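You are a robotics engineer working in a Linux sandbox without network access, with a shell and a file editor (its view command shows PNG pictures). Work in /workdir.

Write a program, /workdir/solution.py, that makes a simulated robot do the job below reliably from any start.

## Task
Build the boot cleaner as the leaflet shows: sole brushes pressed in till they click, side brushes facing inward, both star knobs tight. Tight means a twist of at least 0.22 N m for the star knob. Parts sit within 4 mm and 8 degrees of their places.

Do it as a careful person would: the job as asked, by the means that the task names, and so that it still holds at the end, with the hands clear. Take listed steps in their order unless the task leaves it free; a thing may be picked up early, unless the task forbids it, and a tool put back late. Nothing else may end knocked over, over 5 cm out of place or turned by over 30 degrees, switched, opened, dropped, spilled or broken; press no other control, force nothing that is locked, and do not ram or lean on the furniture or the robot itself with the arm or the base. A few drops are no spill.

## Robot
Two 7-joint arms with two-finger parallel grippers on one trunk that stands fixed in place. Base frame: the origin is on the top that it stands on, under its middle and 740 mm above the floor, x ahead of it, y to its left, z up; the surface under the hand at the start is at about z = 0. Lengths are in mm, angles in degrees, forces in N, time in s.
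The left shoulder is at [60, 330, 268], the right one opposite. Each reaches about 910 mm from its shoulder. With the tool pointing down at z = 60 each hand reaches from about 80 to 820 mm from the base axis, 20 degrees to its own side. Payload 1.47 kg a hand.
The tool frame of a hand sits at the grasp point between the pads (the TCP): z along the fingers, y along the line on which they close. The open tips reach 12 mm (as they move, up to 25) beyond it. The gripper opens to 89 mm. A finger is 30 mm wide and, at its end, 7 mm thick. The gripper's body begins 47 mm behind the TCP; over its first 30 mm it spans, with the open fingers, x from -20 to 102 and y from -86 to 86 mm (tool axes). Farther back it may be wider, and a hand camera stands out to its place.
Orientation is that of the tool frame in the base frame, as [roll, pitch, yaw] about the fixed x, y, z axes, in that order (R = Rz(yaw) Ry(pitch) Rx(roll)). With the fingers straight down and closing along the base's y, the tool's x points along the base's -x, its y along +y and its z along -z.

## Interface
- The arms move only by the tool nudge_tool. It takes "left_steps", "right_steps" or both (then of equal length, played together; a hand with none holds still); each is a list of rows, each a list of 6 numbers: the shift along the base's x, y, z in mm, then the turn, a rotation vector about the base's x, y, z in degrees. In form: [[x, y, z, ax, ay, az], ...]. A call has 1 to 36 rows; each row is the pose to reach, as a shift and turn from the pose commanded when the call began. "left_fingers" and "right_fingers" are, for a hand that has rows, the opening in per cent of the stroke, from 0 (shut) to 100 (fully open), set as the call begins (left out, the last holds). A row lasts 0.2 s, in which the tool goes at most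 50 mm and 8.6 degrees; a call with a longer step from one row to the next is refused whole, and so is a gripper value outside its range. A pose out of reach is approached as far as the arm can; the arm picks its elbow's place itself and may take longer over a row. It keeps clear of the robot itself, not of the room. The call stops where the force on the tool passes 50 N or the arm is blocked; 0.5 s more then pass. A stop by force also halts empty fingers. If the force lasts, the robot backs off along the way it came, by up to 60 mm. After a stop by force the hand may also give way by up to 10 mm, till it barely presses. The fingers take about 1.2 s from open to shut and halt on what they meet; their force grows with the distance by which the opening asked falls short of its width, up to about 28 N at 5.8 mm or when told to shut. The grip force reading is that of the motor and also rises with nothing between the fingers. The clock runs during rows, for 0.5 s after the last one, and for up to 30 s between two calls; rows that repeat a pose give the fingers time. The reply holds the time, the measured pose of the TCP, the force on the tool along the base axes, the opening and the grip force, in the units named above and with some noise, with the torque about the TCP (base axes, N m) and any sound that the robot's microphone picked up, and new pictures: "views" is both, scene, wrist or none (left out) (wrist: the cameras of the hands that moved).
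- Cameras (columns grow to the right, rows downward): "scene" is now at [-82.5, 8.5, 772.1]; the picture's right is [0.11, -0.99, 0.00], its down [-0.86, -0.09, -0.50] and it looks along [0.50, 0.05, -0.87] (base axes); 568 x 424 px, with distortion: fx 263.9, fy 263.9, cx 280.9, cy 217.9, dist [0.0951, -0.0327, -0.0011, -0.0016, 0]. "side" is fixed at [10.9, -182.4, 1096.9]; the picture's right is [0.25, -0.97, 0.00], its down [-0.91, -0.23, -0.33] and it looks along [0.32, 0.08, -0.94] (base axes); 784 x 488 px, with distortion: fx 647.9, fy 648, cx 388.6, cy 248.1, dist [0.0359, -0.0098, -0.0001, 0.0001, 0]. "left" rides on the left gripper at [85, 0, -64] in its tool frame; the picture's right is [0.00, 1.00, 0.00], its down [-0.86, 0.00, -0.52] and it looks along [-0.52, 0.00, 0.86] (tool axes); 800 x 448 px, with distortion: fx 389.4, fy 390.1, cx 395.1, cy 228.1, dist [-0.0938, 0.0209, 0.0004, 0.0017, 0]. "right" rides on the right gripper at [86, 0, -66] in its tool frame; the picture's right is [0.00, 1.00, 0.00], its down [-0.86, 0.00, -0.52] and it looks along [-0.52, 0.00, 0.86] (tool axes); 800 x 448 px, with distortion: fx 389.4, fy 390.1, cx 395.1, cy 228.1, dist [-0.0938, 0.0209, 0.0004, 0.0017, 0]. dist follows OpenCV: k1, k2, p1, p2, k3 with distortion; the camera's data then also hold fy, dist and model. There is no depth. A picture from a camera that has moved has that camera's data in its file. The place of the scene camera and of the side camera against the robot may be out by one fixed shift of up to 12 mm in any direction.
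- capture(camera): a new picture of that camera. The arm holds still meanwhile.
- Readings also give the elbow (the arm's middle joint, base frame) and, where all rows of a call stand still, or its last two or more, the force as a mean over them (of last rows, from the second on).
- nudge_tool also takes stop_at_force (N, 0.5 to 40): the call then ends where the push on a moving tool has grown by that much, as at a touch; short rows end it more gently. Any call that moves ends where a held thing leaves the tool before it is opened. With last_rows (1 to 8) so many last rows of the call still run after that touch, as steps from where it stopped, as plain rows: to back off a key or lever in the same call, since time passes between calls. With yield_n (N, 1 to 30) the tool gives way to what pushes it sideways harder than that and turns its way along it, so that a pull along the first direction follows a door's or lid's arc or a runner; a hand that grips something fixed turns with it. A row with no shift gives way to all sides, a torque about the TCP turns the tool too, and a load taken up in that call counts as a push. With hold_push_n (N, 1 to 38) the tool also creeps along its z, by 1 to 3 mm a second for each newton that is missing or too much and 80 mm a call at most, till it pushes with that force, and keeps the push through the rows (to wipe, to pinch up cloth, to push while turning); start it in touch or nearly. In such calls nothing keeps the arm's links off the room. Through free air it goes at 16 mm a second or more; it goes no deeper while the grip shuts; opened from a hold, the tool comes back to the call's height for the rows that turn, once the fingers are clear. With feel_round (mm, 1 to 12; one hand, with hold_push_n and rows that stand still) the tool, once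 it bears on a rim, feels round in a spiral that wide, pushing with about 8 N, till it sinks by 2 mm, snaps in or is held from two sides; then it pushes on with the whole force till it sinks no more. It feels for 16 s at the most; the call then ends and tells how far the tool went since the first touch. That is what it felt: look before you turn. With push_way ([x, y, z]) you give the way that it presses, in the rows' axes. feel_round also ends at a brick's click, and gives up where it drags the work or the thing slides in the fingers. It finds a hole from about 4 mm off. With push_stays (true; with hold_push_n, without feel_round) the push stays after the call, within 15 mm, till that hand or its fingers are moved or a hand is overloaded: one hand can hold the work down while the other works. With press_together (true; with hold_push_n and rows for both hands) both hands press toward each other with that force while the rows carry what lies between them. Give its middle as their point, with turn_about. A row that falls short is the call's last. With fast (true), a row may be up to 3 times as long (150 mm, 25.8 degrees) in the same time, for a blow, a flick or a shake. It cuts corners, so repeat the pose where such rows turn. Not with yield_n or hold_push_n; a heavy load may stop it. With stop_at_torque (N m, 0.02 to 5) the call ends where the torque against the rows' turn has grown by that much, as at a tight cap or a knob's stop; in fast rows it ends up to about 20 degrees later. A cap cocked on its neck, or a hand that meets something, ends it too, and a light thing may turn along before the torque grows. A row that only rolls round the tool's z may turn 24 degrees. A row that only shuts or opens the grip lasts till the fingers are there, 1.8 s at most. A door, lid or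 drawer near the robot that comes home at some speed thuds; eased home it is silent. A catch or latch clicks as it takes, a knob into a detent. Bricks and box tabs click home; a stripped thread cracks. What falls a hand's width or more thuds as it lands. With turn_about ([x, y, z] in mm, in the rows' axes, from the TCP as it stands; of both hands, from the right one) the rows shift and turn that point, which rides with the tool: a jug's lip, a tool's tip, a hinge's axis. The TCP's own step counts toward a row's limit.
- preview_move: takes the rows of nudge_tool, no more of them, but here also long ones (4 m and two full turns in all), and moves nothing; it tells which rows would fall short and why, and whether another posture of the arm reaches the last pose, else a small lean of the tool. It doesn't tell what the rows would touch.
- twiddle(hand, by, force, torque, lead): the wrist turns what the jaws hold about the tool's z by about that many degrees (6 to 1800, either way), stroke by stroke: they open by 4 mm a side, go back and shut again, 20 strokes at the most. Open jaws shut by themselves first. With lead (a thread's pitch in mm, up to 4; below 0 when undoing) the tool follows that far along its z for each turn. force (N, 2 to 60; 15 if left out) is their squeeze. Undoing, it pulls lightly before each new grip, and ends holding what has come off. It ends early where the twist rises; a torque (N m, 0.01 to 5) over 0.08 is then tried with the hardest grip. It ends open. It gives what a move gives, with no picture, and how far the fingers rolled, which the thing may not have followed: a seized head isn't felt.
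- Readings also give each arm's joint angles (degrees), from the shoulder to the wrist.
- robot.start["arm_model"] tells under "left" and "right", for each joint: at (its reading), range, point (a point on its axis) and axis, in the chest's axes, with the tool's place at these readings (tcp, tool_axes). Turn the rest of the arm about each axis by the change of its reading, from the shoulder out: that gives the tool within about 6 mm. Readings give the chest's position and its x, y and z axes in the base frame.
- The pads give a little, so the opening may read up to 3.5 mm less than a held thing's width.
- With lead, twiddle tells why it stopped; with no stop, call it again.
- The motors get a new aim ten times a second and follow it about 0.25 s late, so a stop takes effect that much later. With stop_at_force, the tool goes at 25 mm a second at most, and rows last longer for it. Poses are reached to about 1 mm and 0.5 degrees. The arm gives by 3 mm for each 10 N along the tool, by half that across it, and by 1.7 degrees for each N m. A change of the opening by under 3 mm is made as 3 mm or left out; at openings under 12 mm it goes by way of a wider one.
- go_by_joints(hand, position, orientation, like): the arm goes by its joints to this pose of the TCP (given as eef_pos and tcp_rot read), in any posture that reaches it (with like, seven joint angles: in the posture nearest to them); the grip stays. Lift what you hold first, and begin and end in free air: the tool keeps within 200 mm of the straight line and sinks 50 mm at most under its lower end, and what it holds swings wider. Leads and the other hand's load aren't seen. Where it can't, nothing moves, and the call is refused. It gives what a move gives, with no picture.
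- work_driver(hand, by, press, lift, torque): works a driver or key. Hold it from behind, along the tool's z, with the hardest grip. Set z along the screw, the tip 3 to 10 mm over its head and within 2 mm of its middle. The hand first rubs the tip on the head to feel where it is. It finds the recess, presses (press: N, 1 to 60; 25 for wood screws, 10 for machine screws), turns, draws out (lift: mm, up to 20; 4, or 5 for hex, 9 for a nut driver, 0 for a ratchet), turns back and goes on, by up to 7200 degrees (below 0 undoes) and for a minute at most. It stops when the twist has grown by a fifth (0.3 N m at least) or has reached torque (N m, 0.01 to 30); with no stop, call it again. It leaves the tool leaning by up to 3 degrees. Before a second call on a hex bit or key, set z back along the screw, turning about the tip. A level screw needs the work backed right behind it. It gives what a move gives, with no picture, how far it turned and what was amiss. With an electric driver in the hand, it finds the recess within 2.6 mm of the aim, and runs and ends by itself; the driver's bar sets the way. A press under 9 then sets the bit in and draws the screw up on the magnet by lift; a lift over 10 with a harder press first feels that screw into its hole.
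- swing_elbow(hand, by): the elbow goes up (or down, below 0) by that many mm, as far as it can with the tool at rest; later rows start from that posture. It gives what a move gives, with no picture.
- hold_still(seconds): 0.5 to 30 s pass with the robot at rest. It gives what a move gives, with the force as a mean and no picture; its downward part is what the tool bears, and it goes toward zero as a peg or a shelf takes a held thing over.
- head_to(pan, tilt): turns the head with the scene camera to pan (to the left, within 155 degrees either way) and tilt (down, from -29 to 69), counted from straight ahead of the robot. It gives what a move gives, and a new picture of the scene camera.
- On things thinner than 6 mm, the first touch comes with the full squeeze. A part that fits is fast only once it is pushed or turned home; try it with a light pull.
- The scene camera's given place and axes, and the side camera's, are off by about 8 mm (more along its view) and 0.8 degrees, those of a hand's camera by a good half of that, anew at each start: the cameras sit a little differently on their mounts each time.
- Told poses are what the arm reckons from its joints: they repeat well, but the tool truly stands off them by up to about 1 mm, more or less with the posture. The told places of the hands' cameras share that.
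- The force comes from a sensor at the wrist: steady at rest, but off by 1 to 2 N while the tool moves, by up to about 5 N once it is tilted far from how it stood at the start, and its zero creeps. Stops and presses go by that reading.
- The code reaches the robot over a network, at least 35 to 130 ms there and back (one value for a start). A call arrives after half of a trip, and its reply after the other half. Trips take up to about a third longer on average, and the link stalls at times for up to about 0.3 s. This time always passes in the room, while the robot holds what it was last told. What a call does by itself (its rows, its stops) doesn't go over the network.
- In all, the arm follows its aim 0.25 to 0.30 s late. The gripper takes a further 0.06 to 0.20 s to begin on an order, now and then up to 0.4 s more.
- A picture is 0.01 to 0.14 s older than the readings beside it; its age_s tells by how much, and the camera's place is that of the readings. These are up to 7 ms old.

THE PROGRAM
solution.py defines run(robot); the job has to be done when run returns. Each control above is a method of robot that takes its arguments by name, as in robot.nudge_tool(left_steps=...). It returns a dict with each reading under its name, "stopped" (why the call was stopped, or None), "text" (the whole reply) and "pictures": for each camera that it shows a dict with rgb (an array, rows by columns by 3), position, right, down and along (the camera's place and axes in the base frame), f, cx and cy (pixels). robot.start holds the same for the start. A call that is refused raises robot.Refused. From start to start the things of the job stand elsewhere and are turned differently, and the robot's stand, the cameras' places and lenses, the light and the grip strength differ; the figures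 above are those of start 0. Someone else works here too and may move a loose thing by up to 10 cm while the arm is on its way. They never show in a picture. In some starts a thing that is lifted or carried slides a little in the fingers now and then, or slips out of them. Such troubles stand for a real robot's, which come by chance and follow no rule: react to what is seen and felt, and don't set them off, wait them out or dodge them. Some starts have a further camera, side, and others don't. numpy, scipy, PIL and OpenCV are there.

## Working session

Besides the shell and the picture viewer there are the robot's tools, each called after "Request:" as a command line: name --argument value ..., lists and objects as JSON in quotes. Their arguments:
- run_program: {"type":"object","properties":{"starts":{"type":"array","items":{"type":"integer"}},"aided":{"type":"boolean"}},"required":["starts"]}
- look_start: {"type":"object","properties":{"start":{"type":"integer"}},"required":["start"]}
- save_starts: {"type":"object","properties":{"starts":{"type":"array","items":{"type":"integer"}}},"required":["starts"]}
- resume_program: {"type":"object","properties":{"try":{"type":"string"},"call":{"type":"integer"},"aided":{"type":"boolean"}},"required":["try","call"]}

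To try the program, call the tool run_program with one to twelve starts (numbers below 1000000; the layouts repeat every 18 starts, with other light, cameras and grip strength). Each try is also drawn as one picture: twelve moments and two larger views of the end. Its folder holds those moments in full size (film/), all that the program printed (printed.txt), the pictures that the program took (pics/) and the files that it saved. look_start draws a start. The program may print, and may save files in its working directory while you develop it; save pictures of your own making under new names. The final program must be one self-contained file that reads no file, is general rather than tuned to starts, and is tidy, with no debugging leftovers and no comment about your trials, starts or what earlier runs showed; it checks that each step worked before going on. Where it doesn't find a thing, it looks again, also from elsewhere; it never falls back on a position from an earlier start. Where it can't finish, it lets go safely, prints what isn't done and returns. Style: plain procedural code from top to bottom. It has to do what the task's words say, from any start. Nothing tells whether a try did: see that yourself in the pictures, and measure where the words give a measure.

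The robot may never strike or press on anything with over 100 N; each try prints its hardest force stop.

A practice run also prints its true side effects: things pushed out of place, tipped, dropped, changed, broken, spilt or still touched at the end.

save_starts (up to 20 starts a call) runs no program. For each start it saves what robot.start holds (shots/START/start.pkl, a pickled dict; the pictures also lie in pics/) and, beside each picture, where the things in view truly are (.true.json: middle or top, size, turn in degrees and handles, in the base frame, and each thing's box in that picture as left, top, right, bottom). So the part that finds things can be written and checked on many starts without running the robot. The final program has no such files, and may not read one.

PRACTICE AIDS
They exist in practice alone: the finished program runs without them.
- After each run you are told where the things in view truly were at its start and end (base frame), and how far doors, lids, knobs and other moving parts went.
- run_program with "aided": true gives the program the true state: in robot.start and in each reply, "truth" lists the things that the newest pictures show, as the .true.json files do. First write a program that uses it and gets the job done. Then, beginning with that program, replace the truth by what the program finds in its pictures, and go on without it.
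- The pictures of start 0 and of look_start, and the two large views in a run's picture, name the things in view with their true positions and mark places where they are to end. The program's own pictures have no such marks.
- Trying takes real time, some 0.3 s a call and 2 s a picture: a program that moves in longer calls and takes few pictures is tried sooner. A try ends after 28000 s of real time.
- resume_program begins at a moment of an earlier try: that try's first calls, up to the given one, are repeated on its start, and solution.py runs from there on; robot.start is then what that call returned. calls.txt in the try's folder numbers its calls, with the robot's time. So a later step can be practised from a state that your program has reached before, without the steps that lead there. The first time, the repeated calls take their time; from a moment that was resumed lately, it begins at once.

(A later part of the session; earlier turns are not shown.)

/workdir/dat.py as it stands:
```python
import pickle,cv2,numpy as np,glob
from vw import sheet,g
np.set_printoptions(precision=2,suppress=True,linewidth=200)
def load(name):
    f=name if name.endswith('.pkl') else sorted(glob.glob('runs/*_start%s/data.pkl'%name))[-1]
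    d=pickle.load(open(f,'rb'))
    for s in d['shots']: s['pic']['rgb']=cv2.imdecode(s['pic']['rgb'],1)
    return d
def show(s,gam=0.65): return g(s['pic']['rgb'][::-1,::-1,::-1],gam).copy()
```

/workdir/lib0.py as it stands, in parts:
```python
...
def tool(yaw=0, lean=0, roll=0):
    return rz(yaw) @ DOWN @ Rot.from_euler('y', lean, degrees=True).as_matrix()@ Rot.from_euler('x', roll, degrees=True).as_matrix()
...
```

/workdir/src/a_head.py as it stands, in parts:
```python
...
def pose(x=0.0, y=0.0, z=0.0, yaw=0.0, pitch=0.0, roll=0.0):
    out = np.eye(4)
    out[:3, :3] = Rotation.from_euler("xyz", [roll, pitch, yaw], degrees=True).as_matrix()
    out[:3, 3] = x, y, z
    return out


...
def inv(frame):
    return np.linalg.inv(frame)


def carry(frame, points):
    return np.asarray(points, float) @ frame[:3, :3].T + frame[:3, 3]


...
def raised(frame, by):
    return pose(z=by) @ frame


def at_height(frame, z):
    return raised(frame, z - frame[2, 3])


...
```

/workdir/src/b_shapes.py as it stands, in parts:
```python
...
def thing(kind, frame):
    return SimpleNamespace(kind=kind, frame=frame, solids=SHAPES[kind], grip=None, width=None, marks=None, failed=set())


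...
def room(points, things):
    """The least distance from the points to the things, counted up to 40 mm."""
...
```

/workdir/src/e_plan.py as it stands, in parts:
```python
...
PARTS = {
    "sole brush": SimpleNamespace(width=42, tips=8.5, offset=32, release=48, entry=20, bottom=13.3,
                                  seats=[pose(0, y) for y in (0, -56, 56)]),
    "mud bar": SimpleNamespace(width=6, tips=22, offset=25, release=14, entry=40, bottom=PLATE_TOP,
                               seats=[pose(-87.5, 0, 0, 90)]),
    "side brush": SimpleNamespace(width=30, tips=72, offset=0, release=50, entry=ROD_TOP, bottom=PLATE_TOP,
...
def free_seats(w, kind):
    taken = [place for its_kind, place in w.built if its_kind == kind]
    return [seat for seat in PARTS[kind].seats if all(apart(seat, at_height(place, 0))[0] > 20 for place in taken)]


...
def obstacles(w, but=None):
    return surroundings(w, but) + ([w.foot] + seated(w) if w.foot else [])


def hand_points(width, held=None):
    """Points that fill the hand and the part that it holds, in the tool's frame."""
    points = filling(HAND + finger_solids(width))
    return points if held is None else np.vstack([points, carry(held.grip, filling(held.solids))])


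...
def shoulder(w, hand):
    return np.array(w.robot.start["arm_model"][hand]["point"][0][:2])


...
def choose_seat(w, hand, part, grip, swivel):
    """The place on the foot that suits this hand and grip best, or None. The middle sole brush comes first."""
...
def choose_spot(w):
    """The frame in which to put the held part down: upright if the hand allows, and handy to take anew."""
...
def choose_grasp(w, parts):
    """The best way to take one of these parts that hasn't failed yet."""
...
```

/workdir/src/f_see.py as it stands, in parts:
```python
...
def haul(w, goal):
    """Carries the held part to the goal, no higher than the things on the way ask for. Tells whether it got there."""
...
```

```bash
cd /workdir; cat > t9.py <<'EOF'
from lab import *
import time,sys
st=pickle.load(open('shots/0/start.pkl','rb')); L=pickle.load(open('my/layouts.pkl','rb'))
def mkworld(i):
    w=SimpleNamespace(robot=SimpleNamespace(start=st),built=[],held=None,hand='left',swivel=0,trunk=[thing("head's post",pose())]+[thing("arm's base",pose(60,330*s)) for s in (-1,1)])
    w.loose=[thing(k,T) for k,T in L[i] if k in PARTS]; w.fixed={k:thing(k,T) for k,T in L[i] if k in('rest','leaflet')}; w.foot=[thing(k,T) for k,T in L[i] if k=='foot'][0]
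    return w
HL=[]
def in_reach(w,hand,*goals): HL.append([g[2,3] for g in goals]); return True
def move(*a,**k): return True
def travel(*a,**k): HL.append('travel'); return True
if __name__=='__main__':
  for i in map(int,sys.argv[1:]):
    w=mkworld(i)
    t=time.time(); out=[]; hs=[]; tmax=0
    for k in PARTS:
        for _ in range(8):
            if not free_seats(w,k): break
            t1=time.time()
            try: p=choose_grasp(w,[q for q in w.loose if q.kind==k])
            except Trouble as e: out.append('FAIL '+k); w.built.append((k,free_seats(w,k)[0])); continue
            tmax=max(tmax,time.time()-t1)
            w.hand=p.hand; w.held=p.part; w.swivel=p.swivel; p.part.grip=inv(p.grasp.tool); p.part.width=p.grasp.width; tool=p.part.frame@p.grasp.tool
            w.aim={p.hand:tool}
            sp=room(carry(tool,hand_points(p.width)),obstacles(w,p.part)); r=np.linalg.norm(tool[:2,3]-shoulder(w,p.hand))
            s=choose_seat(w,p.hand,p.part,p.part.grip,p.swivel) if p.direct else None
            if s is None or sp<10 or p.swivel: out.append('%s %s r%d sw%d sp%d%s'%(k[:4],p.hand[0],r,p.swivel,sp,' VIA lean%d'%np.degrees(np.arccos(min(1,-tool[2,2]))) if s is None else ''))
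            if s is None:
                try: f=choose_spot(w)
                except Trouble as e: out.append('NOSPOT'); break
                haul(w,raised(f@inv(p.part.grip),25)); p.part.frame=f
            else:
                haul(w,w.foot.frame@at_height(s,max(PARTS[k].entry,45)+18)@inv(p.part.grip))
                w.loose=[q for q in w.loose if q is not p.part]; w.built.append((k,s))
            hs.append(k[:2]+(':%d/%d'%(max(HL[-1])-tool[2,3],len(HL[-1])) if HL[-1]!='travel' else ':TRAVEL'))
            w.held=None
    print(i,round(time.time()-t),'s max %.1f'%tmax,' | '.join(out)); print('     ',' '.join(hs),flush=True)
EOF
(OMP_NUM_THREADS=1 python3 t9.py 0 1 2 3 4 5 6 7 8 > /tmp/a.txt 2>&1 & OMP_NUM_THREADS=1 python3 t9.py 9 10 11 12 13 14 15 16 17 > /tmp/b.txt 2>&1; wait); cat /tmp/a.txt /tmp/b.txt
```

```text
Traceback (most recent call last):
  File "/workdir/t9.py", line 33, in <module>
    haul(w,w.foot.frame@at_height(s,max(PARTS[k].entry,45)+18)@inv(p.part.grip))
    ~~~~^^^^^^^^^^^^^^^^^^^^^^^^^^^^^^^^^^^^^^^^^^^^^^^^^^^^^^^^^^^^^^^^^^^^^^^^
  File "src/f_see.py", line 44, in haul
    if in_reach(w, hand, *path, goal):
       ~~~~~~~~^^^^^^^^^^^^^^^^^^^^^^
  File "src/b_arm.py", line 109, in in_reach
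    return "fall short" not in w.robot.preview_move(**{hand + "_steps": rows})["text"]
                               ^^^^^^^^^^^^^^^^^^^^
AttributeError: 'types.SimpleNamespace' object has no attribute 'preview_move'
Traceback (most recent call last):
  File "/workdir/t9.py", line 33, in <module>
    haul(w,w.foot.frame@at_height(s,max(PARTS[k].entry,45)+18)@inv(p.part.grip))
    ~~~~^^^^^^^^^^^^^^^^^^^^^^^^^^^^^^^^^^^^^^^^^^^^^^^^^^^^^^^^^^^^^^^^^^^^^^^^
  File "src/f_see.py", line 44, in haul
    if in_reach(w, hand, *path, goal):
       ~~~~~~~~^^^^^^^^^^^^^^^^^^^^^^
  File "src/b_arm.py", line 109, in in_reach
    return "fall short" not in w.robot.preview_move(**{hand + "_steps": rows})["text"]
                               ^^^^^^^^^^^^^^^^^^^^
AttributeError: 'types.SimpleNamespace' object has no attribute 'preview_move'
```

```bash
cd /workdir; sed -i "s/^if __name__=='__main__':/import lab; lab.in_reach,lab.move,lab.travel=in_reach,move,travel\nif __name__=='__main__':/" t9.py
(OMP_NUM_THREADS=1 python3 t9.py 0 1 2 3 4 5 6 7 8 > /tmp/a.txt 2>&1 & OMP_NUM_THREADS=1 python3 t9.py 9 10 11 12 13 14 15 16 17 > /tmp/b.txt 2>&1; wait); cat /tmp/a.txt /tmp/b.txt
```

```text
0 6 s max 1.2 sole r r221 sw168 sp32 | star r r218 sw-168 sp40
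      so:64/23 so:122/12 so:122/21 mu:117/15 si:127/26 si:127/17 ra:124/17 ra:124/14 st:127/14 st:127/14
1 5 s max 0.8 sole l r266 sw0 sp6 | mud  r r612 sw0 sp5 | rain l r173 sw168 sp40 | rain r r178 sw168 sp40
      so:63/14 so:122/10 so:104/19 mu:117/16 si:127/14 si:127/16 ra:124/21 ra:126/28 st:127/16 st:127/15
2 8 s max 2.1 rain l r192 sw168 sp40 | rain r r217 sw168 sp40 | star l r373 sw0 sp24 VIA lean13
      so:62/15 so:122/17 so:122/23 mu:117/15 si:127/14 si:127/14 ra:124/17 ra:124/12 st:127/18 st:49/21 st:127/17
3 6 s max 1.4 sole l r213 sw-168 sp23 | rain l r208 sw168 sp27
      so:122/23 so:122/21 so:121/25 mu:60/31 si:127/20 si:127/37 ra:124/15 ra:TRAVEL st:127/14 st:127/15
4 6 s max 1.7 sole l r188 sw-168 sp25 | rain r r186 sw168 sp40 | rain l r150 sw-168 sp31
      so:122/26 so:104/27 so:104/25 mu:60/25 si:127/13 si:127/15 ra:124/17 ra:124/18 st:127/17 st:127/25
5 8 s max 2.0 sole r r264 sw0 sp4 | sole l r146 sw168 sp26 | rain r r148 sw168 sp20 VIA lean14
      so:83/18 so:104/10 so:104/15 mu:118/13 si:127/15 si:127/17 ra:124/16 ra:70/35 ra:124/21 st:127/12 st:127/16
6 9 s max 2.9 rain l r218 sw168 sp7 | star l r124 sw0 sp32 VIA lean26
      so:122/21 so:122/12 so:104/27 mu:118/13 si:126/14 si:127/35 ra:124/18 ra:124/39 st:127/24 st:25/10 st:127/14
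7 13 s max 3.3 rain r r182 sw168 sp40 | rain l r440 sw0 sp40 VIA lean0 | star r r196 sw168 sp11 | star r r131 sw-168 sp35 VIA lean25
      so:63/19 so:115/14 so:122/12 mu:60/28 si:127/18 si:127/13 ra:124/21 ra:25/6 ra:124/16 st:127/31 st:25/30 st:127/13
8 5 s max 1.1 sole l r220 sw-168 sp40 | rain l r144 sw-168 sp14 | star l r150 sw-168 sp10
      so:122/16 so:104/22 so:115/55 mu:118/15 si:127/16 si:127/17 ra:124/19 ra:125/50 st:127/17 st:127/18
9 6 s max 1.1 sole r r333 sw168 sp19 | star r r177 sw-168 sp40
      so:122/20 so:104/11 so:122/28 mu:117/14 si:127/16 si:127/31 ra:124/16 ra:124/11 st:127/15 st:127/21
10 6 s max 1.7 sole l r198 sw168 sp40 | rain r r181 sw168 sp12 | star l r162 sw-168 sp40
      so:122/15 so:122/43 so:122/27 mu:118/15 si:127/16 si:127/35 ra:124/16 ra:130/19 st:127/16 st:127/15
11 6 s max 1.3 mud  l r548 sw0 sp9 | star l r218 sw168 sp40
      so:122/24 so:122/22 so:104/11 mu:118/14 si:127/16 si:126/28 ra:124/23 ra:124/12 st:127/20 st:127/22
12 9 s max 2.5 sole l r286 sw168 sp40 | rain r r153 sw168 sp40 | rain r r411 sw0 sp40 VIA lean0
      so:62/13 so:115/26 so:104/29 mu:118/15 si:126/18 si:126/16 ra:130/42 ra:114/23 ra:124/20 st:126/14 st:126/17
13 13 s max 4.6 rain l r145 sw168 sp40 | rain l r516 sw0 sp40 VIA lean0
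      so:62/21 so:122/10 so:104/15 mu:60/22 si:127/17 si:127/21 ra:124/17 ra:25/12 ra:124/24 st:127/15 st:127/21
14 7 s max 1.8 sole l r271 sw168 sp40 | sole r r191 sw-168 sp33 | star l r181 sw-168 sp28
      so:122/21 so:122/26 so:129/47 mu:117/16 si:127/34 si:127/28 ra:124/15 ra:124/21 st:127/21 st:127/18
15 91 s max 84.0 sole l r335 sw168 sp40 | sole l r225 sw168 sp40 | rain r r157 sw168 sp40 | star r r225 sw0 sp40 VIA lean14
      so:89/27 so:115/24 so:122/27 mu:60/26 si:127/17 si:127/15 ra:124/15 ra:125/16 st:127/26 st:24/6 st:138/27
16 35 s max 28.7 side l r188 sw168 sp40 | rain r r149 sw168 sp40 | star r r180 sw0 sp28 VIA lean14
      so:64/13 so:122/19 so:104/25 mu:118/13 si:127/16 si:127/28 ra:124/16 ra:125/18 st:127/15 st:25/10 st:127/21
17 5 s max 1.0 sole r r159 sw168 sp16 | rain l r182 sw168 sp40
      so:122/23 so:115/24 so:104/38 mu:117/14 si:127/14 si:127/22 ra:124/21 ra:124/25 st:127/23 st:127/16
```

Request:
run_program --starts '[30,31,32,33,34,35,36,37]' --aided true

```text
start 30: the program ran to its end; ended at 918 s after 692 calls; force stops 0; side effects: none; picture: runs/018_start30/film.png
truly, at the start (base frame, mm): boot cleaner foot middle [317.0, 55.0, 55.0], turned -97.0 degrees; side brush middle [551.0, 353.0, 43.0], turned -103.0 degrees; rain cover middle [212.0, -310.0, 8.0], turned 150.0 degrees; side brush middle [429.0, -188.0, 43.0], turned -176.0 degrees; rain cover middle [94.0, 31.0, 8.0], turned -174.0 degrees; mud bar middle [485.0, 27.0, 29.0], turned -92.0 degrees; sole brush middle [364.0, 255.0, 19.0], turned -75.0 degrees; sole brush middle [376.0, 372.0, 19.0], turned -82.0 degrees; sole brush middle [273.0, -162.0, 19.0], turned -90.0 degrees; star knob middle [609.0, 121.0, 12.0], turned 38.0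 degrees; star knob middle [316.0, -257.0, 12.0], turned 88.0 degrees; boot cleaner leaflet middle [631.0, -301.0, 133.0], turned -96.0 degrees; slotted rest middle [485.0, 27.0, 9.0], turned -92.0 degrees
truly, at the end (base frame, mm): boot cleaner foot middle [317.0, 55.0, 55.0], turned -97.0 degrees; side brush middle [336.0, 148.0, 55.0], turned -98.0 degrees; rain cover middle [310.0, -52.0, 93.0], turned 83.0 degrees; side brush middle [312.0, -40.0, 55.0], turned 83.0 degrees; rain cover middle [171.0, -183.0, 8.0], turned 162.0 degrees; mud bar middle [237.0, 67.0, 35.0], turned -98.0 degrees; sole brush middle [324.0, 54.0, 32.0], turned -97.0 degrees; sole brush middle [316.0, -1.0, 31.0], turned -97.0 degrees; sole brush middle [331.0, 110.0, 31.0], turned 83.0 degrees; star knob middle [609.0, 121.0, 12.0], turned 38.0 degrees; star knob middle [316.0, -257.0, 12.0], turned 88.0 degrees
Not finished: a rain cover won't go into its place
[]
pictures 128 real s 1466 cpu 151

start 31: the program ran to its end; ended at 325 s after 239 calls; force stops 0; side effects: none; picture: runs/018_start31/film.png
truly, at the start (base frame, mm): boot cleaner foot middle [366.0, 150.0, 55.0], turned -90.0 degrees; side brush middle [231.0, 499.0, 43.0], turned 45.0 degrees; rain cover middle [170.0, -158.0, 8.0], turned -93.0 degrees; side brush middle [410.0, -133.0, 43.0], turned -165.0 degrees; rain cover middle [115.0, 195.0, 8.0], turned -157.0 degrees; mud bar middle [535.0, 189.0, 29.0], turned -121.0 degrees; sole brush middle [384.0, 365.0, 19.0], turned -114.0 degrees; sole brush middle [414.0, 506.0, 19.0], turned -22.0 degrees; sole brush middle [211.0, 44.0, 19.0], turned -4.0 degrees; star knob middle [132.0, 21.0, 12.0], turned 127.0 degrees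; star knob middle [314.0, -98.0, 12.0], turned 13.0 degrees; boot cleaner leaflet middle [629.0, -190.0, 133.0], turned -84.0 degrees; slotted rest middle [535.0, 189.0, 9.0], turned -121.0 degrees
truly, at the end (base frame, mm): boot cleaner foot middle [367.0, 150.0, 55.0], turned -90.0 degrees; side brush middle [231.0, 499.0, 43.0], turned 45.0 degrees; rain cover middle [170.0, -158.0, 8.0], turned -93.0 degrees; side brush middle [410.0, -133.0, 43.0], turned -165.0 degrees; rain cover middle [115.0, 195.0, 8.0], turned -157.0 degrees; mud bar middle [495.0, 192.0, 13.0], turned -112.0 degrees; sole brush middle [373.0, 150.0, 31.0], turned -90.0 degrees; sole brush middle [373.0, 206.0, 31.0], turned -90.0 degrees; sole brush middle [377.0, 94.0, 35.0], turned 89.0 degrees; star knob middle [132.0, 21.0, 12.0], turned 127.0 degrees; star knob middle [314.0, -98.0, 12.0], turned 13.0 degrees
The sole brush slipped in the fingers.
The sole brush isn't where it was.
The mud bar slipped in the fingers.
Not finished: no hand can take the mud bar
["a sole brush is in its place but isn't fast"]
pictures 56 real s 607 cpu 71

start 32: the program crashed; ended at 735 s after 522 calls; force stops 0; side effects: none; picture: runs/018_start32/film.png
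truly, at the start (base frame, mm): boot cleaner foot middle [341.0, 46.0, 55.0], turned -91.0 degrees; side brush middle [544.0, 247.0, 43.0], turned 99.0 degrees; rain cover middle [311.0, -210.0, 8.0], turned 146.0 degrees; side brush middle [460.0, -242.0, 43.0], turned -147.0 degrees; rain cover middle [142.0, 54.0, 8.0], turned 146.0 degrees; mud bar middle [532.0, 73.0, 29.0], turned -96.0 degrees; sole brush middle [362.0, 299.0, 19.0], turned -94.0 degrees; sole brush middle [391.0, 456.0, 19.0], turned 43.0 degrees; sole brush middle [222.0, -353.0, 19.0], turned -68.0 degrees; star knob middle [177.0, 191.0, 12.0], turned 70.0 degrees; star knob middle [111.0, -115.0, 12.0], turned 25.0 degrees; slotted rest middle [532.0, 73.0, 9.0], turned -96.0 degrees; boot cleaner leaflet middle [652.0, -261.0, 133.0], turned -90.0 degrees
truly, at the end (base frame, mm): boot cleaner foot middle [341.0, 46.0, 55.0], turned -91.0 degrees; side brush middle [349.0, 140.0, 55.0], turned -91.0 degrees; rain cover middle [351.0, 154.0, 93.0], turned -91.0 degrees; side brush middle [344.0, -49.0, 55.0], turned 88.0 degrees; rain cover middle [345.0, -62.0, 93.0], turned 89.0 degrees; mud bar middle [260.0, 49.0, 35.0], turned -92.0 degrees; sole brush middle [349.0, 102.0, 31.0], turned 88.0 degrees; sole brush middle [347.0, 46.0, 31.0], turned 88.0 degrees; sole brush middle [346.0, -10.0, 31.0], turned -92.0 degrees; star knob middle [177.0, 191.0, 12.0], turned 70.0 degrees; star knob middle [389.0, 230.0, 14.0], turned 38.0 degrees; slotted rest middle [532.0, 73.0, 9.0], turned -96.0 degrees
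The rain cover slipped in the fingers.
The rain cover isn't where it was.
The star knob isn't in its seat.
  return _methods._mean(a, axis=axis, dtype=dtype,
  ret = ret.dtype.type(ret / rcount)
pictures 112 real s 1106 cpu 104
Traceback (most recent call last):
  File "solution.py", line 1397, in run
    try: _run(robot)
         ~~~~^^^^^^^
  File "solution.py", line 1321, in run
    build(w, kind)
    ~~~~~^^^^^^^^^
  File "solution.py", line 1301, in build
    search(w, kind, w.last_seen)
    ~~~~~~^^^^^^^^^^^^^^^^^^^^^^
  File "solution.py", line 1035, in search
    frame = None if last is None else identify(w, look_about(w, last), kind, around(last, 170))
                                      ~~~~~~~~^^^^^^^^^^^^^^^^^^^^^^^^^^^^^^^^^^^^^^^^^^^^^^^^^
  File "solution.py", line 1342, in outer
    try: r = inner(*a, **k)
             ~~~~~^^^^^^^^^
  File "solution.py", line 1024, in identify
    for likeness, frame in find(w, views, kind, 3, area, lie, floor):
                           ~~~~^^^^^^^^^^^^^^^^^^^^^^^^^^^^^^^^^^^^^
  File "solution.py", line 538, in find
    likeness = (np.mean(fits, axis=0) + np.min(fits, axis=0)) / 2
                                        ~~~~~~^^^^^^^^^^^^^^
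ValueError: zero-size array to reduction operation minimum which has no identity

start 33: the program ran to its end; ended at 222 s after 170 calls; force stops 0; side effects: boot sole2 is still touched; picture: runs/018_start33/film.png
truly, at the start (base frame, mm): boot cleaner foot middle [356.0, 71.0, 55.0], turned -85.0 degrees; side brush middle [557.0, 244.0, 43.0], turned -169.0 degrees; rain cover middle [144.0, -197.0, 8.0], turned -151.0 degrees; side brush middle [442.0, -309.0, 43.0], turned -15.0 degrees; rain cover middle [167.0, 30.0, 8.0], turned 50.0 degrees; mud bar middle [511.0, 44.0, 29.0], turned -92.0 degrees; sole brush middle [426.0, 308.0, 19.0], turned -106.0 degrees; sole brush middle [224.0, 434.0, 19.0], turned -43.0 degrees; sole brush middle [324.0, -138.0, 19.0], turned 91.0 degrees; star knob middle [211.0, 135.0, 12.0], turned 118.0 degrees; star knob middle [279.0, -341.0, 12.0], turned -100.0 degrees; boot cleaner leaflet middle [637.0, -290.0, 133.0], turned -84.0 degrees; slotted rest middle [511.0, 44.0, 9.0], turned -92.0 degrees
truly, at the end (base frame, mm): boot cleaner foot middle [356.0, 71.0, 55.0], turned -85.0 degrees; side brush middle [557.0, 244.0, 43.0], turned -169.0 degrees; rain cover middle [144.0, -197.0, 8.0], turned -151.0 degrees; side brush middle [442.0, -309.0, 43.0], turned -15.0 degrees; rain cover middle [167.0, 30.0, 8.0], turned 50.0 degrees; mud bar middle [511.0, 44.0, 29.0], turned -92.0 degrees; sole brush middle [358.0, 128.0, 31.0], turned 95.0 degrees; sole brush middle [412.0, 710.0, 491.0], turned -37.0 degrees; sole brush middle [363.0, 72.0, 31.0], turned -84.0 degrees; star knob middle [211.0, 135.0, 12.0], turned 118.0 degrees; star knob middle [279.0, -341.0, 12.0], turned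 -100.0 degrees
Not finished: the sole brush can't be brought to a free spot
[]
pictures 34 real s 476 cpu 49

start 34: the program ran to its end; ended at 879 s after 418 calls; force stops 0; side effects: none; picture: runs/018_start34/film.png
truly, at the start (base frame, mm): boot cleaner foot middle [364.0, 31.0, 55.0], turned -91.0 degrees; side brush middle [247.0, 305.0, 43.0], turned 81.0 degrees; rain cover middle [208.0, -311.0, 8.0], turned 66.0 degrees; side brush middle [456.0, -213.0, 43.0], turned -173.0 degrees; rain cover middle [128.0, 82.0, 8.0], turned -139.0 degrees; mud bar middle [495.0, 18.0, 29.0], turned -90.0 degrees; sole brush middle [447.0, 270.0, 19.0], turned -145.0 degrees; sole brush middle [462.0, 446.0, 19.0], turned -128.0 degrees; sole brush middle [298.0, -180.0, 19.0], turned 104.0 degrees; star knob middle [146.0, -77.0, 12.0], turned -27.0 degrees; star knob middle [164.0, -190.0, 12.0], turned -88.0 degrees; slotted rest middle [495.0, 18.0, 9.0], turned -90.0 degrees; boot cleaner leaflet middle [651.0, -265.0, 133.0], turned -89.0 degrees
truly, at the end (base frame, mm): boot cleaner foot middle [364.0, 31.0, 55.0], turned -91.0 degrees; side brush middle [373.0, 125.0, 55.0], turned -91.0 degrees; rain cover middle [371.0, -78.0, 92.0], turned 90.0 degrees; side brush middle [370.0, -65.0, 55.0], turned 89.0 degrees; rain cover middle [372.0, 138.0, 92.0], turned -90.0 degrees; mud bar middle [283.0, 31.0, 35.0], turned -90.0 degrees; sole brush middle [371.0, 31.0, 31.0], turned -91.0 degrees; sole brush middle [371.0, 87.0, 31.0], turned -90.0 degrees; sole brush middle [370.0, -25.0, 31.0], turned -91.0 degrees; star knob middle [370.0, -77.0, 112.0], turned -75.0 degrees; star knob middle [372.0, 139.0, 112.0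], turned -136.0 degrees
[]
pictures 87 real s 1475 cpu 124

start 35: the program ran to its end; ended at 1059 s after 812 calls; force stops 4, the hardest at 66 N; side effects: boot cover2 is still touched; picture: runs/018_start35/film.png
truly, at the start (base frame, mm): boot cleaner foot middle [358.0, 35.0, 55.0], turned -90.0 degrees; side brush middle [537.0, 268.0, 43.0], turned 59.0 degrees; rain cover middle [303.0, -197.0, 8.0], turned 130.0 degrees; side brush middle [469.0, -252.0, 43.0], turned 158.0 degrees; rain cover middle [242.0, 335.0, 8.0], turned 1.0 degrees; mud bar middle [514.0, 45.0, 29.0], turned -99.0 degrees; sole brush middle [351.0, 232.0, 19.0], turned -74.0 degrees; sole brush middle [331.0, 417.0, 19.0], turned -21.0 degrees; sole brush middle [183.0, -255.0, 19.0], turned 8.0 degrees; star knob middle [214.0, -2.0, 12.0], turned 27.0 degrees; star knob middle [120.0, 39.0, 12.0], turned 47.0 degrees; boot cleaner leaflet middle [660.0, -250.0, 133.0], turned -92.0 degrees; slotted rest middle [514.0, 45.0, 9.0], turned -99.0 degrees
truly, at the end (base frame, mm): boot cleaner foot middle [358.0, 35.0, 55.0], turned -90.0 degrees; side brush middle [365.0, 130.0, 55.0], turned -89.0 degrees; rain cover middle [363.0, 143.0, 93.0], turned -90.0 degrees; side brush middle [366.0, -61.0, 55.0], turned 91.0 degrees; rain cover middle [520.0, 571.0, 507.0], turned -21.0 degrees; mud bar middle [277.0, 35.0, 35.0], turned -90.0 degrees; sole brush middle [364.0, 91.0, 31.0], turned -89.0 degrees; sole brush middle [364.0, 35.0, 31.0], turned 91.0 degrees; sole brush middle [365.0, -21.0, 31.0], turned -90.0 degrees; star knob middle [214.0, -2.0, 12.0], turned 27.0 degrees; star knob middle [120.0, 39.0, 12.0], turned 47.0 degrees
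The sole brush isn't in its seat.
The sole brush isn't where it was.
The sole brush slipped in the fingers.
The sole brush slipped in the fingers.
Not finished: the rain cover can't be brought to a free spot
[]
pictures 151 real s 1684 cpu 185

start 36: the program ran to its end; ended at 259 s after 193 calls; force stops 0; side effects: boot sole3 is still touched; picture: runs/018_start36/film.png
truly, at the start (base frame, mm): boot cleaner foot middle [373.0, 59.0, 55.0], turned -94.0 degrees; side brush middle [650.0, 74.0, 43.0], turned 7.0 degrees; rain cover middle [318.0, -249.0, 8.0], turned -86.0 degrees; side brush middle [339.0, -177.0, 43.0], turned -90.0 degrees; rain cover middle [157.0, -6.0, 8.0], turned 61.0 degrees; mud bar middle [546.0, 21.0, 29.0], turned -92.0 degrees; sole brush middle [307.0, 291.0, 19.0], turned -80.0 degrees; sole brush middle [450.0, 451.0, 19.0], turned -13.0 degrees; sole brush middle [250.0, -342.0, 19.0], turned 70.0 degrees; star knob middle [595.0, 213.0, 12.0], turned 60.0 degrees; star knob middle [180.0, -148.0, 12.0], turned -79.0 degrees; slotted rest middle [546.0, 21.0, 9.0], turned -92.0 degrees; boot cleaner leaflet middle [574.0, -327.0, 133.0], turned -90.0 degrees
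truly, at the end (base frame, mm): boot cleaner foot middle [373.0, 59.0, 55.0], turned -94.0 degrees; side brush middle [650.0, 74.0, 43.0], turned 7.0 degrees; rain cover middle [318.0, -249.0, 8.0], turned -86.0 degrees; side brush middle [339.0, -177.0, 43.0], turned -90.0 degrees; rain cover middle [157.0, -6.0, 8.0], turned 61.0 degrees; mud bar middle [546.0, 21.0, 29.0], turned -92.0 degrees; sole brush middle [383.0, 115.0, 31.0], turned -94.0 degrees; sole brush middle [379.0, 59.0, 31.0], turned -94.0 degrees; sole brush middle [517.0, -580.0, 482.0], turned 55.0 degrees; star knob middle [595.0, 213.0, 12.0], turned 60.0 degrees; star knob middle [180.0, -148.0, 12.0], turned -79.0 degrees
Not finished: the sole brush can't be brought to a free spot
[]
pictures 43 real s 520 cpu 79

start 37: the program ran to its end; ended at 621 s after 489 calls; force stops 0; side effects: none; picture: runs/018_start37/film.png
truly, at the start (base frame, mm): boot cleaner foot middle [304.0, 2.0, 55.0], turned -79.0 degrees; side brush middle [562.0, 126.0, 43.0], turned -9.0 degrees; rain cover middle [238.0, -345.0, 8.0], turned 74.0 degrees; side brush middle [412.0, -277.0, 43.0], turned 154.0 degrees; rain cover middle [66.0, 157.0, 8.0], turned 21.0 degrees; mud bar middle [480.0, 88.0, 29.0], turned -98.0 degrees; sole brush middle [271.0, 217.0, 19.0], turned -83.0 degrees; sole brush middle [253.0, 290.0, 19.0], turned -90.0 degrees; sole brush middle [225.0, -202.0, 19.0], turned -105.0 degrees; star knob middle [386.0, 337.0, 12.0], turned 35.0 degrees; star knob middle [95.0, -61.0, 12.0], turned -18.0 degrees; slotted rest middle [480.0, 88.0, 9.0], turned -98.0 degrees; boot cleaner leaflet middle [604.0, -292.0, 133.0], turned -94.0 degrees
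truly, at the end (base frame, mm): boot cleaner foot middle [304.0, 2.0, 55.0], turned -79.0 degrees; side brush middle [291.0, 96.0, 55.0], turned -78.0 degrees; rain cover middle [332.0, -100.0, 104.0], turned 102.0 degrees; side brush middle [329.0, -90.0, 55.0], turned 101.0 degrees; rain cover middle [80.0, 137.0, 8.0], turned 28.0 degrees; mud bar middle [224.0, -13.0, 35.0], turned -79.0 degrees; sole brush middle [299.0, 58.0, 31.0], turned -79.0 degrees; sole brush middle [321.0, -51.0, 31.0], turned -79.0 degrees; sole brush middle [310.0, 3.0, 31.0], turned -79.0 degrees; star knob middle [386.0, 337.0, 12.0], turned 35.0 degrees; star knob middle [95.0, -61.0, 12.0], turned -18.0 degrees
The side brush slipped in the fingers.
The rain cover slipped in the fingers.
The rain cover slipped in the fingers.
The rain cover isn't where it was.
Not finished: no hand can take the rain cover
[]
pictures 100 real s 994 cpu 101
```

```bash
cd /workdir; cut -c1-170 runs/018_start34/log.txt
```

```text
  54.8 calib right [1.4 0.8 2.1 0.2 0.4 0.1] [370.0 30.8 -0.6] 0.84
  72.3 calib left [-0.9 4.2 2.3 0.1 -0.2 -0.3] [371.8 30.4 -0.5] 0.81
  72.3 parts True sole[465 451 142] sole[453 274 125] sole[298 -180 14] mud [496 18 90] side[469 -211 96] side[246 292 -9] rain[128 82 131] rain[207 -311 156] star[146 -7
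  72.3 PLAN sole brush [453 274 0] tilt 0 ('left', 100, 0) w 66 side 0 direct
 109.2   look 20 see_part 
 109.2   see_part True [-1.3 5.5 0.0 0.0 0.0 0.3] 0.93
 115.8  close_on True [-0.6 -0.7 0.5 0.0 -0.0 0.0] 0.77
 115.8   reach True left [403 29 95] z [45 45 45 96 96 96 95]
 121.4   look 23 lower_into TRUE-held [0.9 0.8 0.4] z [-1.1 0.4]
 121.4   grip_holds True 56:0.5 11:0.1
 121.4   see_foot True [0.0 -0.2 0.1 0.0 0.0 0.0] 0.77
 125.7     reply l [403.4 29.6 44.8] err [0 0 4] F [-1 1 0] o 42.0 F  u 13.0
 127.3  lower_into True 13.0 [0 0]
 130.8     reply l [372.0 29.6 75.7] err [0 -1 8] F [-0 0 1] o 0.0 F  
 132.9     reply l [371.7 29.7 74.6] err [0 0 0] F [-10 10 27] o 0.0  heard: snap 
 135.1     reply l [371.6 29.7 92.7] err [-0 0 -12] F [-0 0 0] o 0.0   
 136.3  press_home True
 136.3   look 24 see_seated 
 136.3   see_seated True [-0.2 -0.2 0.4 0.0 0.0 -0.4] 0.90
 136.3 PLAN sole brush [465 451 0] tilt 0 ('left', 100, 0) w 66 side 0 direct
 141.4   look 25 see_part 
 141.4   see_part True [-1.4 5.4 0.0 0.0 0.0 0.1] 0.91
 148.0  close_on True [-0.3 -0.3 -0.0 0.0 0.0 0.0] 0.91
 148.0   reach True left [404 86 95] z [46 46 46 46 46 57 155 155 155 95]
 154.2   look 28 lower_into TRUE-held [0.6 0.2 0.4] z [-1.0 0.3]
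 154.2   grip_holds True 56:0.7 14:0.1
 154.2   see_foot True [0.2 0.2 0.0 0.0 0.0 -0.0] 0.71
 158.4     reply l [404.5 86.1 45.3] err [0 0 4] F [-1 0 1] o 42.0 F  u 13.0
 159.8  lower_into True 13.0 [0 56]
 163.6     reply l [372.4 85.9 75.8] err [-0 -1 8] F [-1 -0 1] o 0.0 F  
 165.6     reply l [371.9 86.0 74.4] err [0 0 0] F [-11 8 27] o 0.0  heard: snap 
 167.8     reply l [371.9 86.1 94.1] err [0 0 -10] F [-1 -0 0] o 0.0   
 169.0  press_home True
 169.0   look 29 see_seated 
 169.0   see_seated True [0.3 -0.3 0.4 0.0 0.0 0.4] 0.90
 169.0 PLAN sole brush [298 -180 0] tilt 0 ('left', 100, 0) w 66 side 0 direct
 174.8   look 30 see_part 
 174.8   see_part True [0.7 -1.6 0.0 0.0 0.0 -0.1] 0.78
 181.4  close_on True [-0.1 -0.5 0.0 -0.0 -0.0 -0.0] 0.87
 181.4   reach True left [403 -26 95] z [64 86 86 97 97 79 86 90 97 97 137 137 95]
 188.8   look 33 lower_into TRUE-held [0.1 0.9 -0.0] z [-1.4 -0.1]
 188.8   grip_holds False 56:0.4 11:3.3
 188.8  lower_into False 62.9 [0 -56]
 188.8 SPOT [470 249] 0
 188.8   reach True left [501 243 57] z [137 97 97 97 97 97 64 57]
 195.1     reply l [501.5 242.9 32.0] err [0 0 3] F [-0 0 1] o 42.0 F  u -0.3
 201.1 PLAN sole brush [470 249 0] tilt 0 ('left', 100, 0) w 66 side 0 direct
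 205.0   look 34 see_part 
 205.0   see_part True [-1.3 -1.0 0.0 0.0 0.0 0.6] 0.87
 211.8  close_on True [0.2 -0.0 0.2 -0.0 0.0 -0.0] 0.89
 211.8   reach True left [404 -26 95] z [46 64 97 97 97 97 97 137]
 217.2   look 37 lower_into TRUE-held [0.7 0.1 -0.2] z [-1.6 -0.4]
 217.2   grip_holds True 56:0.2 13:0.1
 217.2   see_foot True [-0.4 -0.1 -0.1 0.0 0.0 0.1] 0.75
 221.5     reply l [403.7 -26.1 45.5] err [0 -0 4] F [-1 0 1] o 42.0 F  u 13.5
 223.0  lower_into True 13.5 [0 -56]
 227.3     reply l [370.5 -25.8 75.9] err [-1 -0 8] F [-1 0 1] o 0.0 F  
 229.2     reply l [370.9 -25.7 74.6] err [0 0 0] F [-10 10 27] o 0.0  heard: snap 
 231.4     reply l [370.7 -25.4 92.9] err [-0 0 -12] F [-0 -0 0] o 0.0   
 232.6  press_home True
 232.6   look 38 see_seated 
 232.6   see_seated True [0.1 -0.1 0.4 0.0 0.0 -0.3] 0.88
 232.6 PLAN mud bar [496 18 6] tilt 0 ('left', 80, 0) w 30 side 0 direct
 237.7   look 39 see_part 
 237.7   see_part True [-0.9 -1.0 0.0 0.0 0.0 0.2] 0.79
 243.4  close_on True [0.0 -0.2 -0.1 0.0 -0.0 0.0] 0.55
 243.4   reach True left [284 6 110] z [80 113 171 171 113 113 110]
 248.1   look 42 lower_into TRUE-held [0.1 0.3 0.1] z [0.6 0.6]
 248.1   grip_holds True 9:0.3 17:0.6
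 248.1   see_foot True [-0.4 0.2 0.2 0.0 0.0 0.2] 0.73
 253.0     reply l [283.2 5.3 58.5] err [-0 -1 3] F [-1 1 1] o 5.9 F  u 11.5
 255.7  lower_into True 11.5 [-88 0]
 257.9   look 43 see_seated 
 257.9   see_seated True [-0.3 -0.9 -0.6 0.0 0.0 0.2] 0.99
 257.9 PLAN side brush [469 -211 0] tilt 0 ('right', 20, 0) w 54 side 0 direct
 267.8   look 44 see_part 
 267.8   see_part True [-0.2 1.1 0.0 0.0 0.0 0.3] 0.99
 274.4  close_on True [-0.7 0.5 -0.2 0.0 -0.0 0.0] 0.96
 274.4   reach True right [371 -78 224] z [112 112 112 112 122 188 221 224]
 279.6   look 47 lower_into TRUE-held [0.7 -0.6 0.1] z [-0.3 0.5]
 279.6   grip_holds True 57:0.3 72:0.2
 279.6   see_foot True [-1.7 0.9 0.2 0.0 0.0 -0.3] 0.86
 287.0     reply r [369.2 -77.6 109.1] err [0 -0 4] F [-0 0 -2] o 29.9 F  u 11.8
 289.8  lower_into True 11.8 [0 -108]
 292.2   look 48 see_seated 
 292.2   see_seated True [0.5 -0.8 0.1 0.0 0.0 0.1] 0.97
 292.2 PLAN side brush [246 292 0] tilt 0 ('left', 20, 168) w 54 side 0 direct
 304.6   look 49 see_part 
 304.6   see_part True [0.7 -0.0 0.0 0.0 0.0 -0.0] 1.00
 310.2  close_on True [-0.2 -0.3 -0.2 -0.0 -0.0 -0.0] 0.98
 310.2   reach True left [370 139 224] z [113 115 118 120 122 122 122 122 122 120 134 192 222 224]
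 317.7   look 52 lower_into TRUE-held [-1.1 0.5 -0.7] z [-0.2 -0.2]
 317.7   grip_holds True 69:0.2 42:0.1
 317.7   see_foot True [2.8 -2.1 -0.8 0.0 0.0 -0.5] 0.56
 319.2     reply l [373.9 137.0 206.4] err [-0 0 7] F [-0 0 -2] o 29.9 F  u 109.9
 321.5   look 53 lower_into TRUE-held [-0.4 0.4 0.4] z [-0.1 -0.1]
 321.5   grip_holds True 69:0.2 42:0.1
 321.5   see_foot True [0.4 0.4 -0.4 0.0 0.0 0.5] 0.70
 322.6     reply l [373.6 137.0 206.2] err [0 -0 7] F [-1 0 -3] o 29.9 F  u 110.1
 325.7     reply l [372.7 137.5 205.8] err [0 0 7] F [-0 0 -3] o 29.9 F  u 109.7
 328.9     reply l [372.4 136.6 206.1] err [-1 0 7] F [-0 0 -3] o 29.9 F  u 110.0
 331.2   look 54 lower_into TRUE-held [-0.6 0.4 0.2] z [-0.3 0.7]
 331.2   grip_holds True 69:0.3 42:0.2
 331.2   see_foot True [-0.4 -0.6 -0.9 0.0 0.0 0.1] 0.66
 332.2     reply l [374.1 135.5 206.5] err [1 -0 8] F [-0 -0 -2] o 29.9 F  u 111.3
 334.5   look 55 lower_into TRUE-held [-0.7 1.0 0.2] z [-0.2 -0.4]
 334.5   grip_holds True 69:0.3 42:0.2
 334.5   see_foot True [0.5 -0.2 -0.1 0.0 0.0 0.0] 0.67
 335.5     reply l [374.2 136.6 206.4] err [-0 0 8] F [-0 0 -2] o 29.9 F  u 111.3
 338.5     reply l [374.2 136.9 206.1] err [0 -0 8] F [-0 -0 -2] o 29.9 F  u 111.0
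 341.5     reply l [372.5 137.8 205.7] err [-0 0 8] F [-1 0 -2] o 29.9 F  u 110.6
 343.8   look 56 lower_into TRUE-held [-0.4 0.3 0.5] z [0.0 0.0]
 343.8   grip_holds True 69:0.2 42:0.3
 343.8   see_foot True [0.1 0.1 0.0 0.0 0.0 -0.0] 0.66
 344.8     reply l [372.0 136.4 206.4] err [1 -0 8] F [-0 0 -3] o 29.9 F  u 111.3
 346.9   look 57 lower_into TRUE-held [-0.9 0.8 -0.6] z [0.0 -0.2]
 346.9   grip_holds True 69:0.3 42:0.3
 346.9   see_foot True [-0.1 -0.1 0.0 0.0 0.0 -0.1] 0.60
 348.0     reply l [371.7 135.3 206.3] err [-0 0 8] F [-0 -0 -2] o 29.9 F  u 111.2
 351.0     reply l [373.3 134.2 206.4] err [0 -0 8] F [-0 -0 -3] o 29.9 F  u 111.3
 354.0     reply l [374.4 134.5 206.1] err [0 0 8] F [-1 0 -2] o 29.9 F  u 111.0
 356.2   look 58 lower_into TRUE-held [-1.0 1.0 0.3] z [0.3 0.3]
 356.2   grip_holds True 69:0.3 42:0.3
 356.2   see_foot True [-0.2 0.8 1.0 0.0 0.0 0.0] 0.68
 357.3     reply l [375.5 135.5 206.2] err [0 -0 7] F [-1 -0 -3] o 29.9 F  u 110.1
 359.7   look 59 lower_into TRUE-held [-0.9 0.3 -0.2] z [-0.7 0.1]
 359.7   grip_holds True 69:0.3 42:0.3
 359.7   see_foot True [-0.0 -0.8 -1.1 0.0 0.0 0.0] 0.70
 360.7     reply l [375.2 136.6 206.2] err [-0 0 8] F [-0 -0 -2] o 29.9 F  u 111.1
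 363.7     reply l [374.9 137.9 206.2] err [-0 0 8] F [-1 -0 -2] o 29.9 F  u 111.1
 366.7     reply l [374.6 139.2 206.2] err [0 1 8] F [-0 -0 -2] o 29.9 F  u 111.1
 368.9   look 60 lower_into TRUE-held [-1.0 0.2 0.4] z [0.0 -0.2]
 368.9   grip_holds True 69:0.3 42:0.4
 368.9   see_foot True [0.1 -0.1 -0.1 0.0 0.0 0.1] 0.69
 375.9     reply l [372.3 137.7 108.6] err [-0 -1 6] F [-1 -0 -2] o 29.9 F  u 13.6
 378.2  lower_into True 13.6 [0 108]
 380.6   look 61 see_seated 
 380.6   see_seated True [-0.3 -0.5 2.1 0.0 0.0 0.0] 0.97
 380.6 PLAN rain cover [128 82 0] tilt 0 ('left', 70, 0) w 48 side 0 direct
 388.7   look 62 see_part 
 388.7   see_part True [-0.6 -0.7 0.0 0.0 0.0 -0.1] 0.99
 393.8  close_on True [0.0 -0.7 -0.3 -0.0 0.0 0.0] 0.80
 393.8   reach True left [374 136 140] z [42 42 52 52 64 149 149 140]
 400.6   look 65 lower_into TRUE-held [0.7 0.3 0.2] z [-0.1 0.5]
 400.6   grip_holds True 81:1.3 67:0.2
 400.6   see_foot True [-0.3 1.4 -0.1 0.0 0.0 1.1] 0.58
 402.1     reply l [371.3 137.5 124.0] err [0 0 8] F [-1 0 0] o 38.1 F  u 99.1
 404.1   look 66 lower_into TRUE-held [1.1 1.0 0.0] z [-0.3 -0.7]
 404.1   grip_holds True 81:1.4 67:0.2
 404.1   see_foot True [-0.8 0.4 2.4 0.0 0.0 -0.9] 0.80
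 407.2     reply l [372.2 137.8 112.1] err [0 0 4] F [-1 0 1] o 38.1 F  u 84.8
 409.2  lower_into True 84.8 [0 108]
 411.6   look 67 see_seated 
 411.6   see_seated True [-0.1 1.3 -0.9 0.0 0.0 0.3] 0.97
 411.6 PLAN rain cover [207 -311 0] tilt 0 ('right', 70, 168) w 62 side 0 direct
 424.0   look 68 see_part 
 424.0   see_part True [0.5 0.3 0.0 0.0 0.0 0.0] 0.99
 429.5  close_on True [0.1 0.0 -0.3 0.0 0.0 -0.0] 0.75
 429.5   reach True right [371 -77 142] z [44 47 49 50 50 83 140 152 151]
 435.1   look 71 lower_into TRUE-held [-0.9 -0.3 0.8] z [0.4 0.2]
 435.1   grip_holds True 81:0.4 65:0.1
 435.1   see_foot True [-0.9 0.4 -0.1 0.0 0.0 -0.2] 0.94
 436.6     reply r [369.6 -76.6 123.5] err [-0 1 5] F [-0 0 1] o 38.1 F  u 96.3
 439.1   look 72 lower_into TRUE-held [-1.0 -0.0 0.7] z [0.3 0.1]
 439.1   grip_holds True 81:0.4 65:0.1
 439.1   see_foot True [-0.0 0.2 -0.1 0.0 0.0 0.0] 0.91
 442.1     reply r [369.6 -77.2 111.6] err [-0 -0 3] F [-0 1 0] o 38.1 F  u 84.5
 444.4  lower_into True 84.5 [0 -108]
 446.8   look 73 see_seated 
 446.8   see_seated True [0.0 0.3 -0.3 0.0 0.0 0.3] 0.94
 446.8 PLAN star knob [146 -77 0] tilt 0 ('right', 10, 0) w 59.5 side 0 direct
 455.9   look 74 see_part 
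 455.9   see_part True [-0.6 0.2 0.0 0.0 0.0 0.5] 0.87
 461.3  close_on True [-0.1 0.6 -0.4 0.0 -0.0 -0.4] 0.67
 461.3   reach True right [370 -77 159] z [47 70 70 63 66 139 156 159]
 466.2   look 77 lower_into TRUE-held [0.3 -0.1 0.4] z [0.1 1.6]
 466.2   grip_holds True 77:0.5 30:0.5
 466.2   see_foot True [-0.5 -0.3 -0.5 0.0 0.0 -0.1] 0.85
 467.6     reply r [368.8 -77.7 139.2] err [-0 0 5] F [-0 0 0] o 35.6 F  u 107.8
 469.3  lower_into True 107.8 [0 -108]
 469.3     reply r [370.1 -77.0 136.2] err [0 0 0] F [-1 0 0] o 51.9   
 534.3     reply r [369.4 -78.7 133.2] err [0 0 0] F [-1 1 -0] o 51.9   
 600.5     reply r [370.0 -77.4 132.6] err [0 0 0] F [-0 0 0] o 51.9 the twist at the wrist rose to the torque asked fo  
 636.3  tighten True
 638.3   look 78 see_seated 
 638.3   see_seated True [0.1 0.1 0.5 0.0 0.0 -14.5] 0.77
 638.3 PLAN star knob [164 -189 0] tilt 0 ('right', 12, 0) w 59.5 side 0 via
 672.0   look 79 see_part 
 672.0   see_part True [-0.9 0.2 0.0 0.0 0.0 0.6] 0.90
 678.1  close_on True [-1.3 -0.3 -0.6 -0.0 -0.0 -1.9] 0.76
 678.1 SPOT [310 -225] 0
 678.1   reach True right [317 -223 59] z [49 49 49 49 59]
 683.0     reply r [316.4 -222.3 33.7] err [-0 0 3] F [0 1 1] o 35.6 F  u -0.0
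 688.8 PLAN star knob [310 -225 0] tilt 0 ('right', 10, 0) w 59.5 side 0 direct
 692.8   look 82 see_part 
 692.8   see_part True [0.4 1.0 0.0 0.0 0.0 0.9] 0.82
 698.5  close_on True [-0.4 0.1 -0.3 -0.0 0.0 -0.2] 0.67
 698.5   reach True right [371 139 158] z [47 80 80 86 96 103 103 139 146 155 158]
 704.6   look 85 lower_into TRUE-held [1.1 -0.2 0.6] z [0.4 0.8]
 704.6   grip_holds True 67:0.2 33:0.3
 704.6   see_foot True [-0.3 0.3 0.6 0.0 0.0 0.1] 0.81
 706.0     reply r [371.3 138.5 138.9] err [0 -0 4] F [0 -0 0] o 35.6 F  u 107.0
 708.1  lower_into True 107.0 [0 108]
 708.1     reply r [371.9 138.0 135.4] err [0 0 0] F [-0 0 -0] o 51.9   
 773.0     reply r [371.1 138.9 133.2] err [0 0 0] F [-0 1 0] o 51.9   
 837.5     reply r [371.8 138.4 132.1] err [0 0 0] F [-1 0 -0] o 51.9 the twist at the wrist rose to the torque asked fo  
 873.3  tighten True
 875.3   look 86 see_seated 
 875.3   see_seated True [0.9 -0.2 0.3 0.0 0.0 -16.6] 0.66
```

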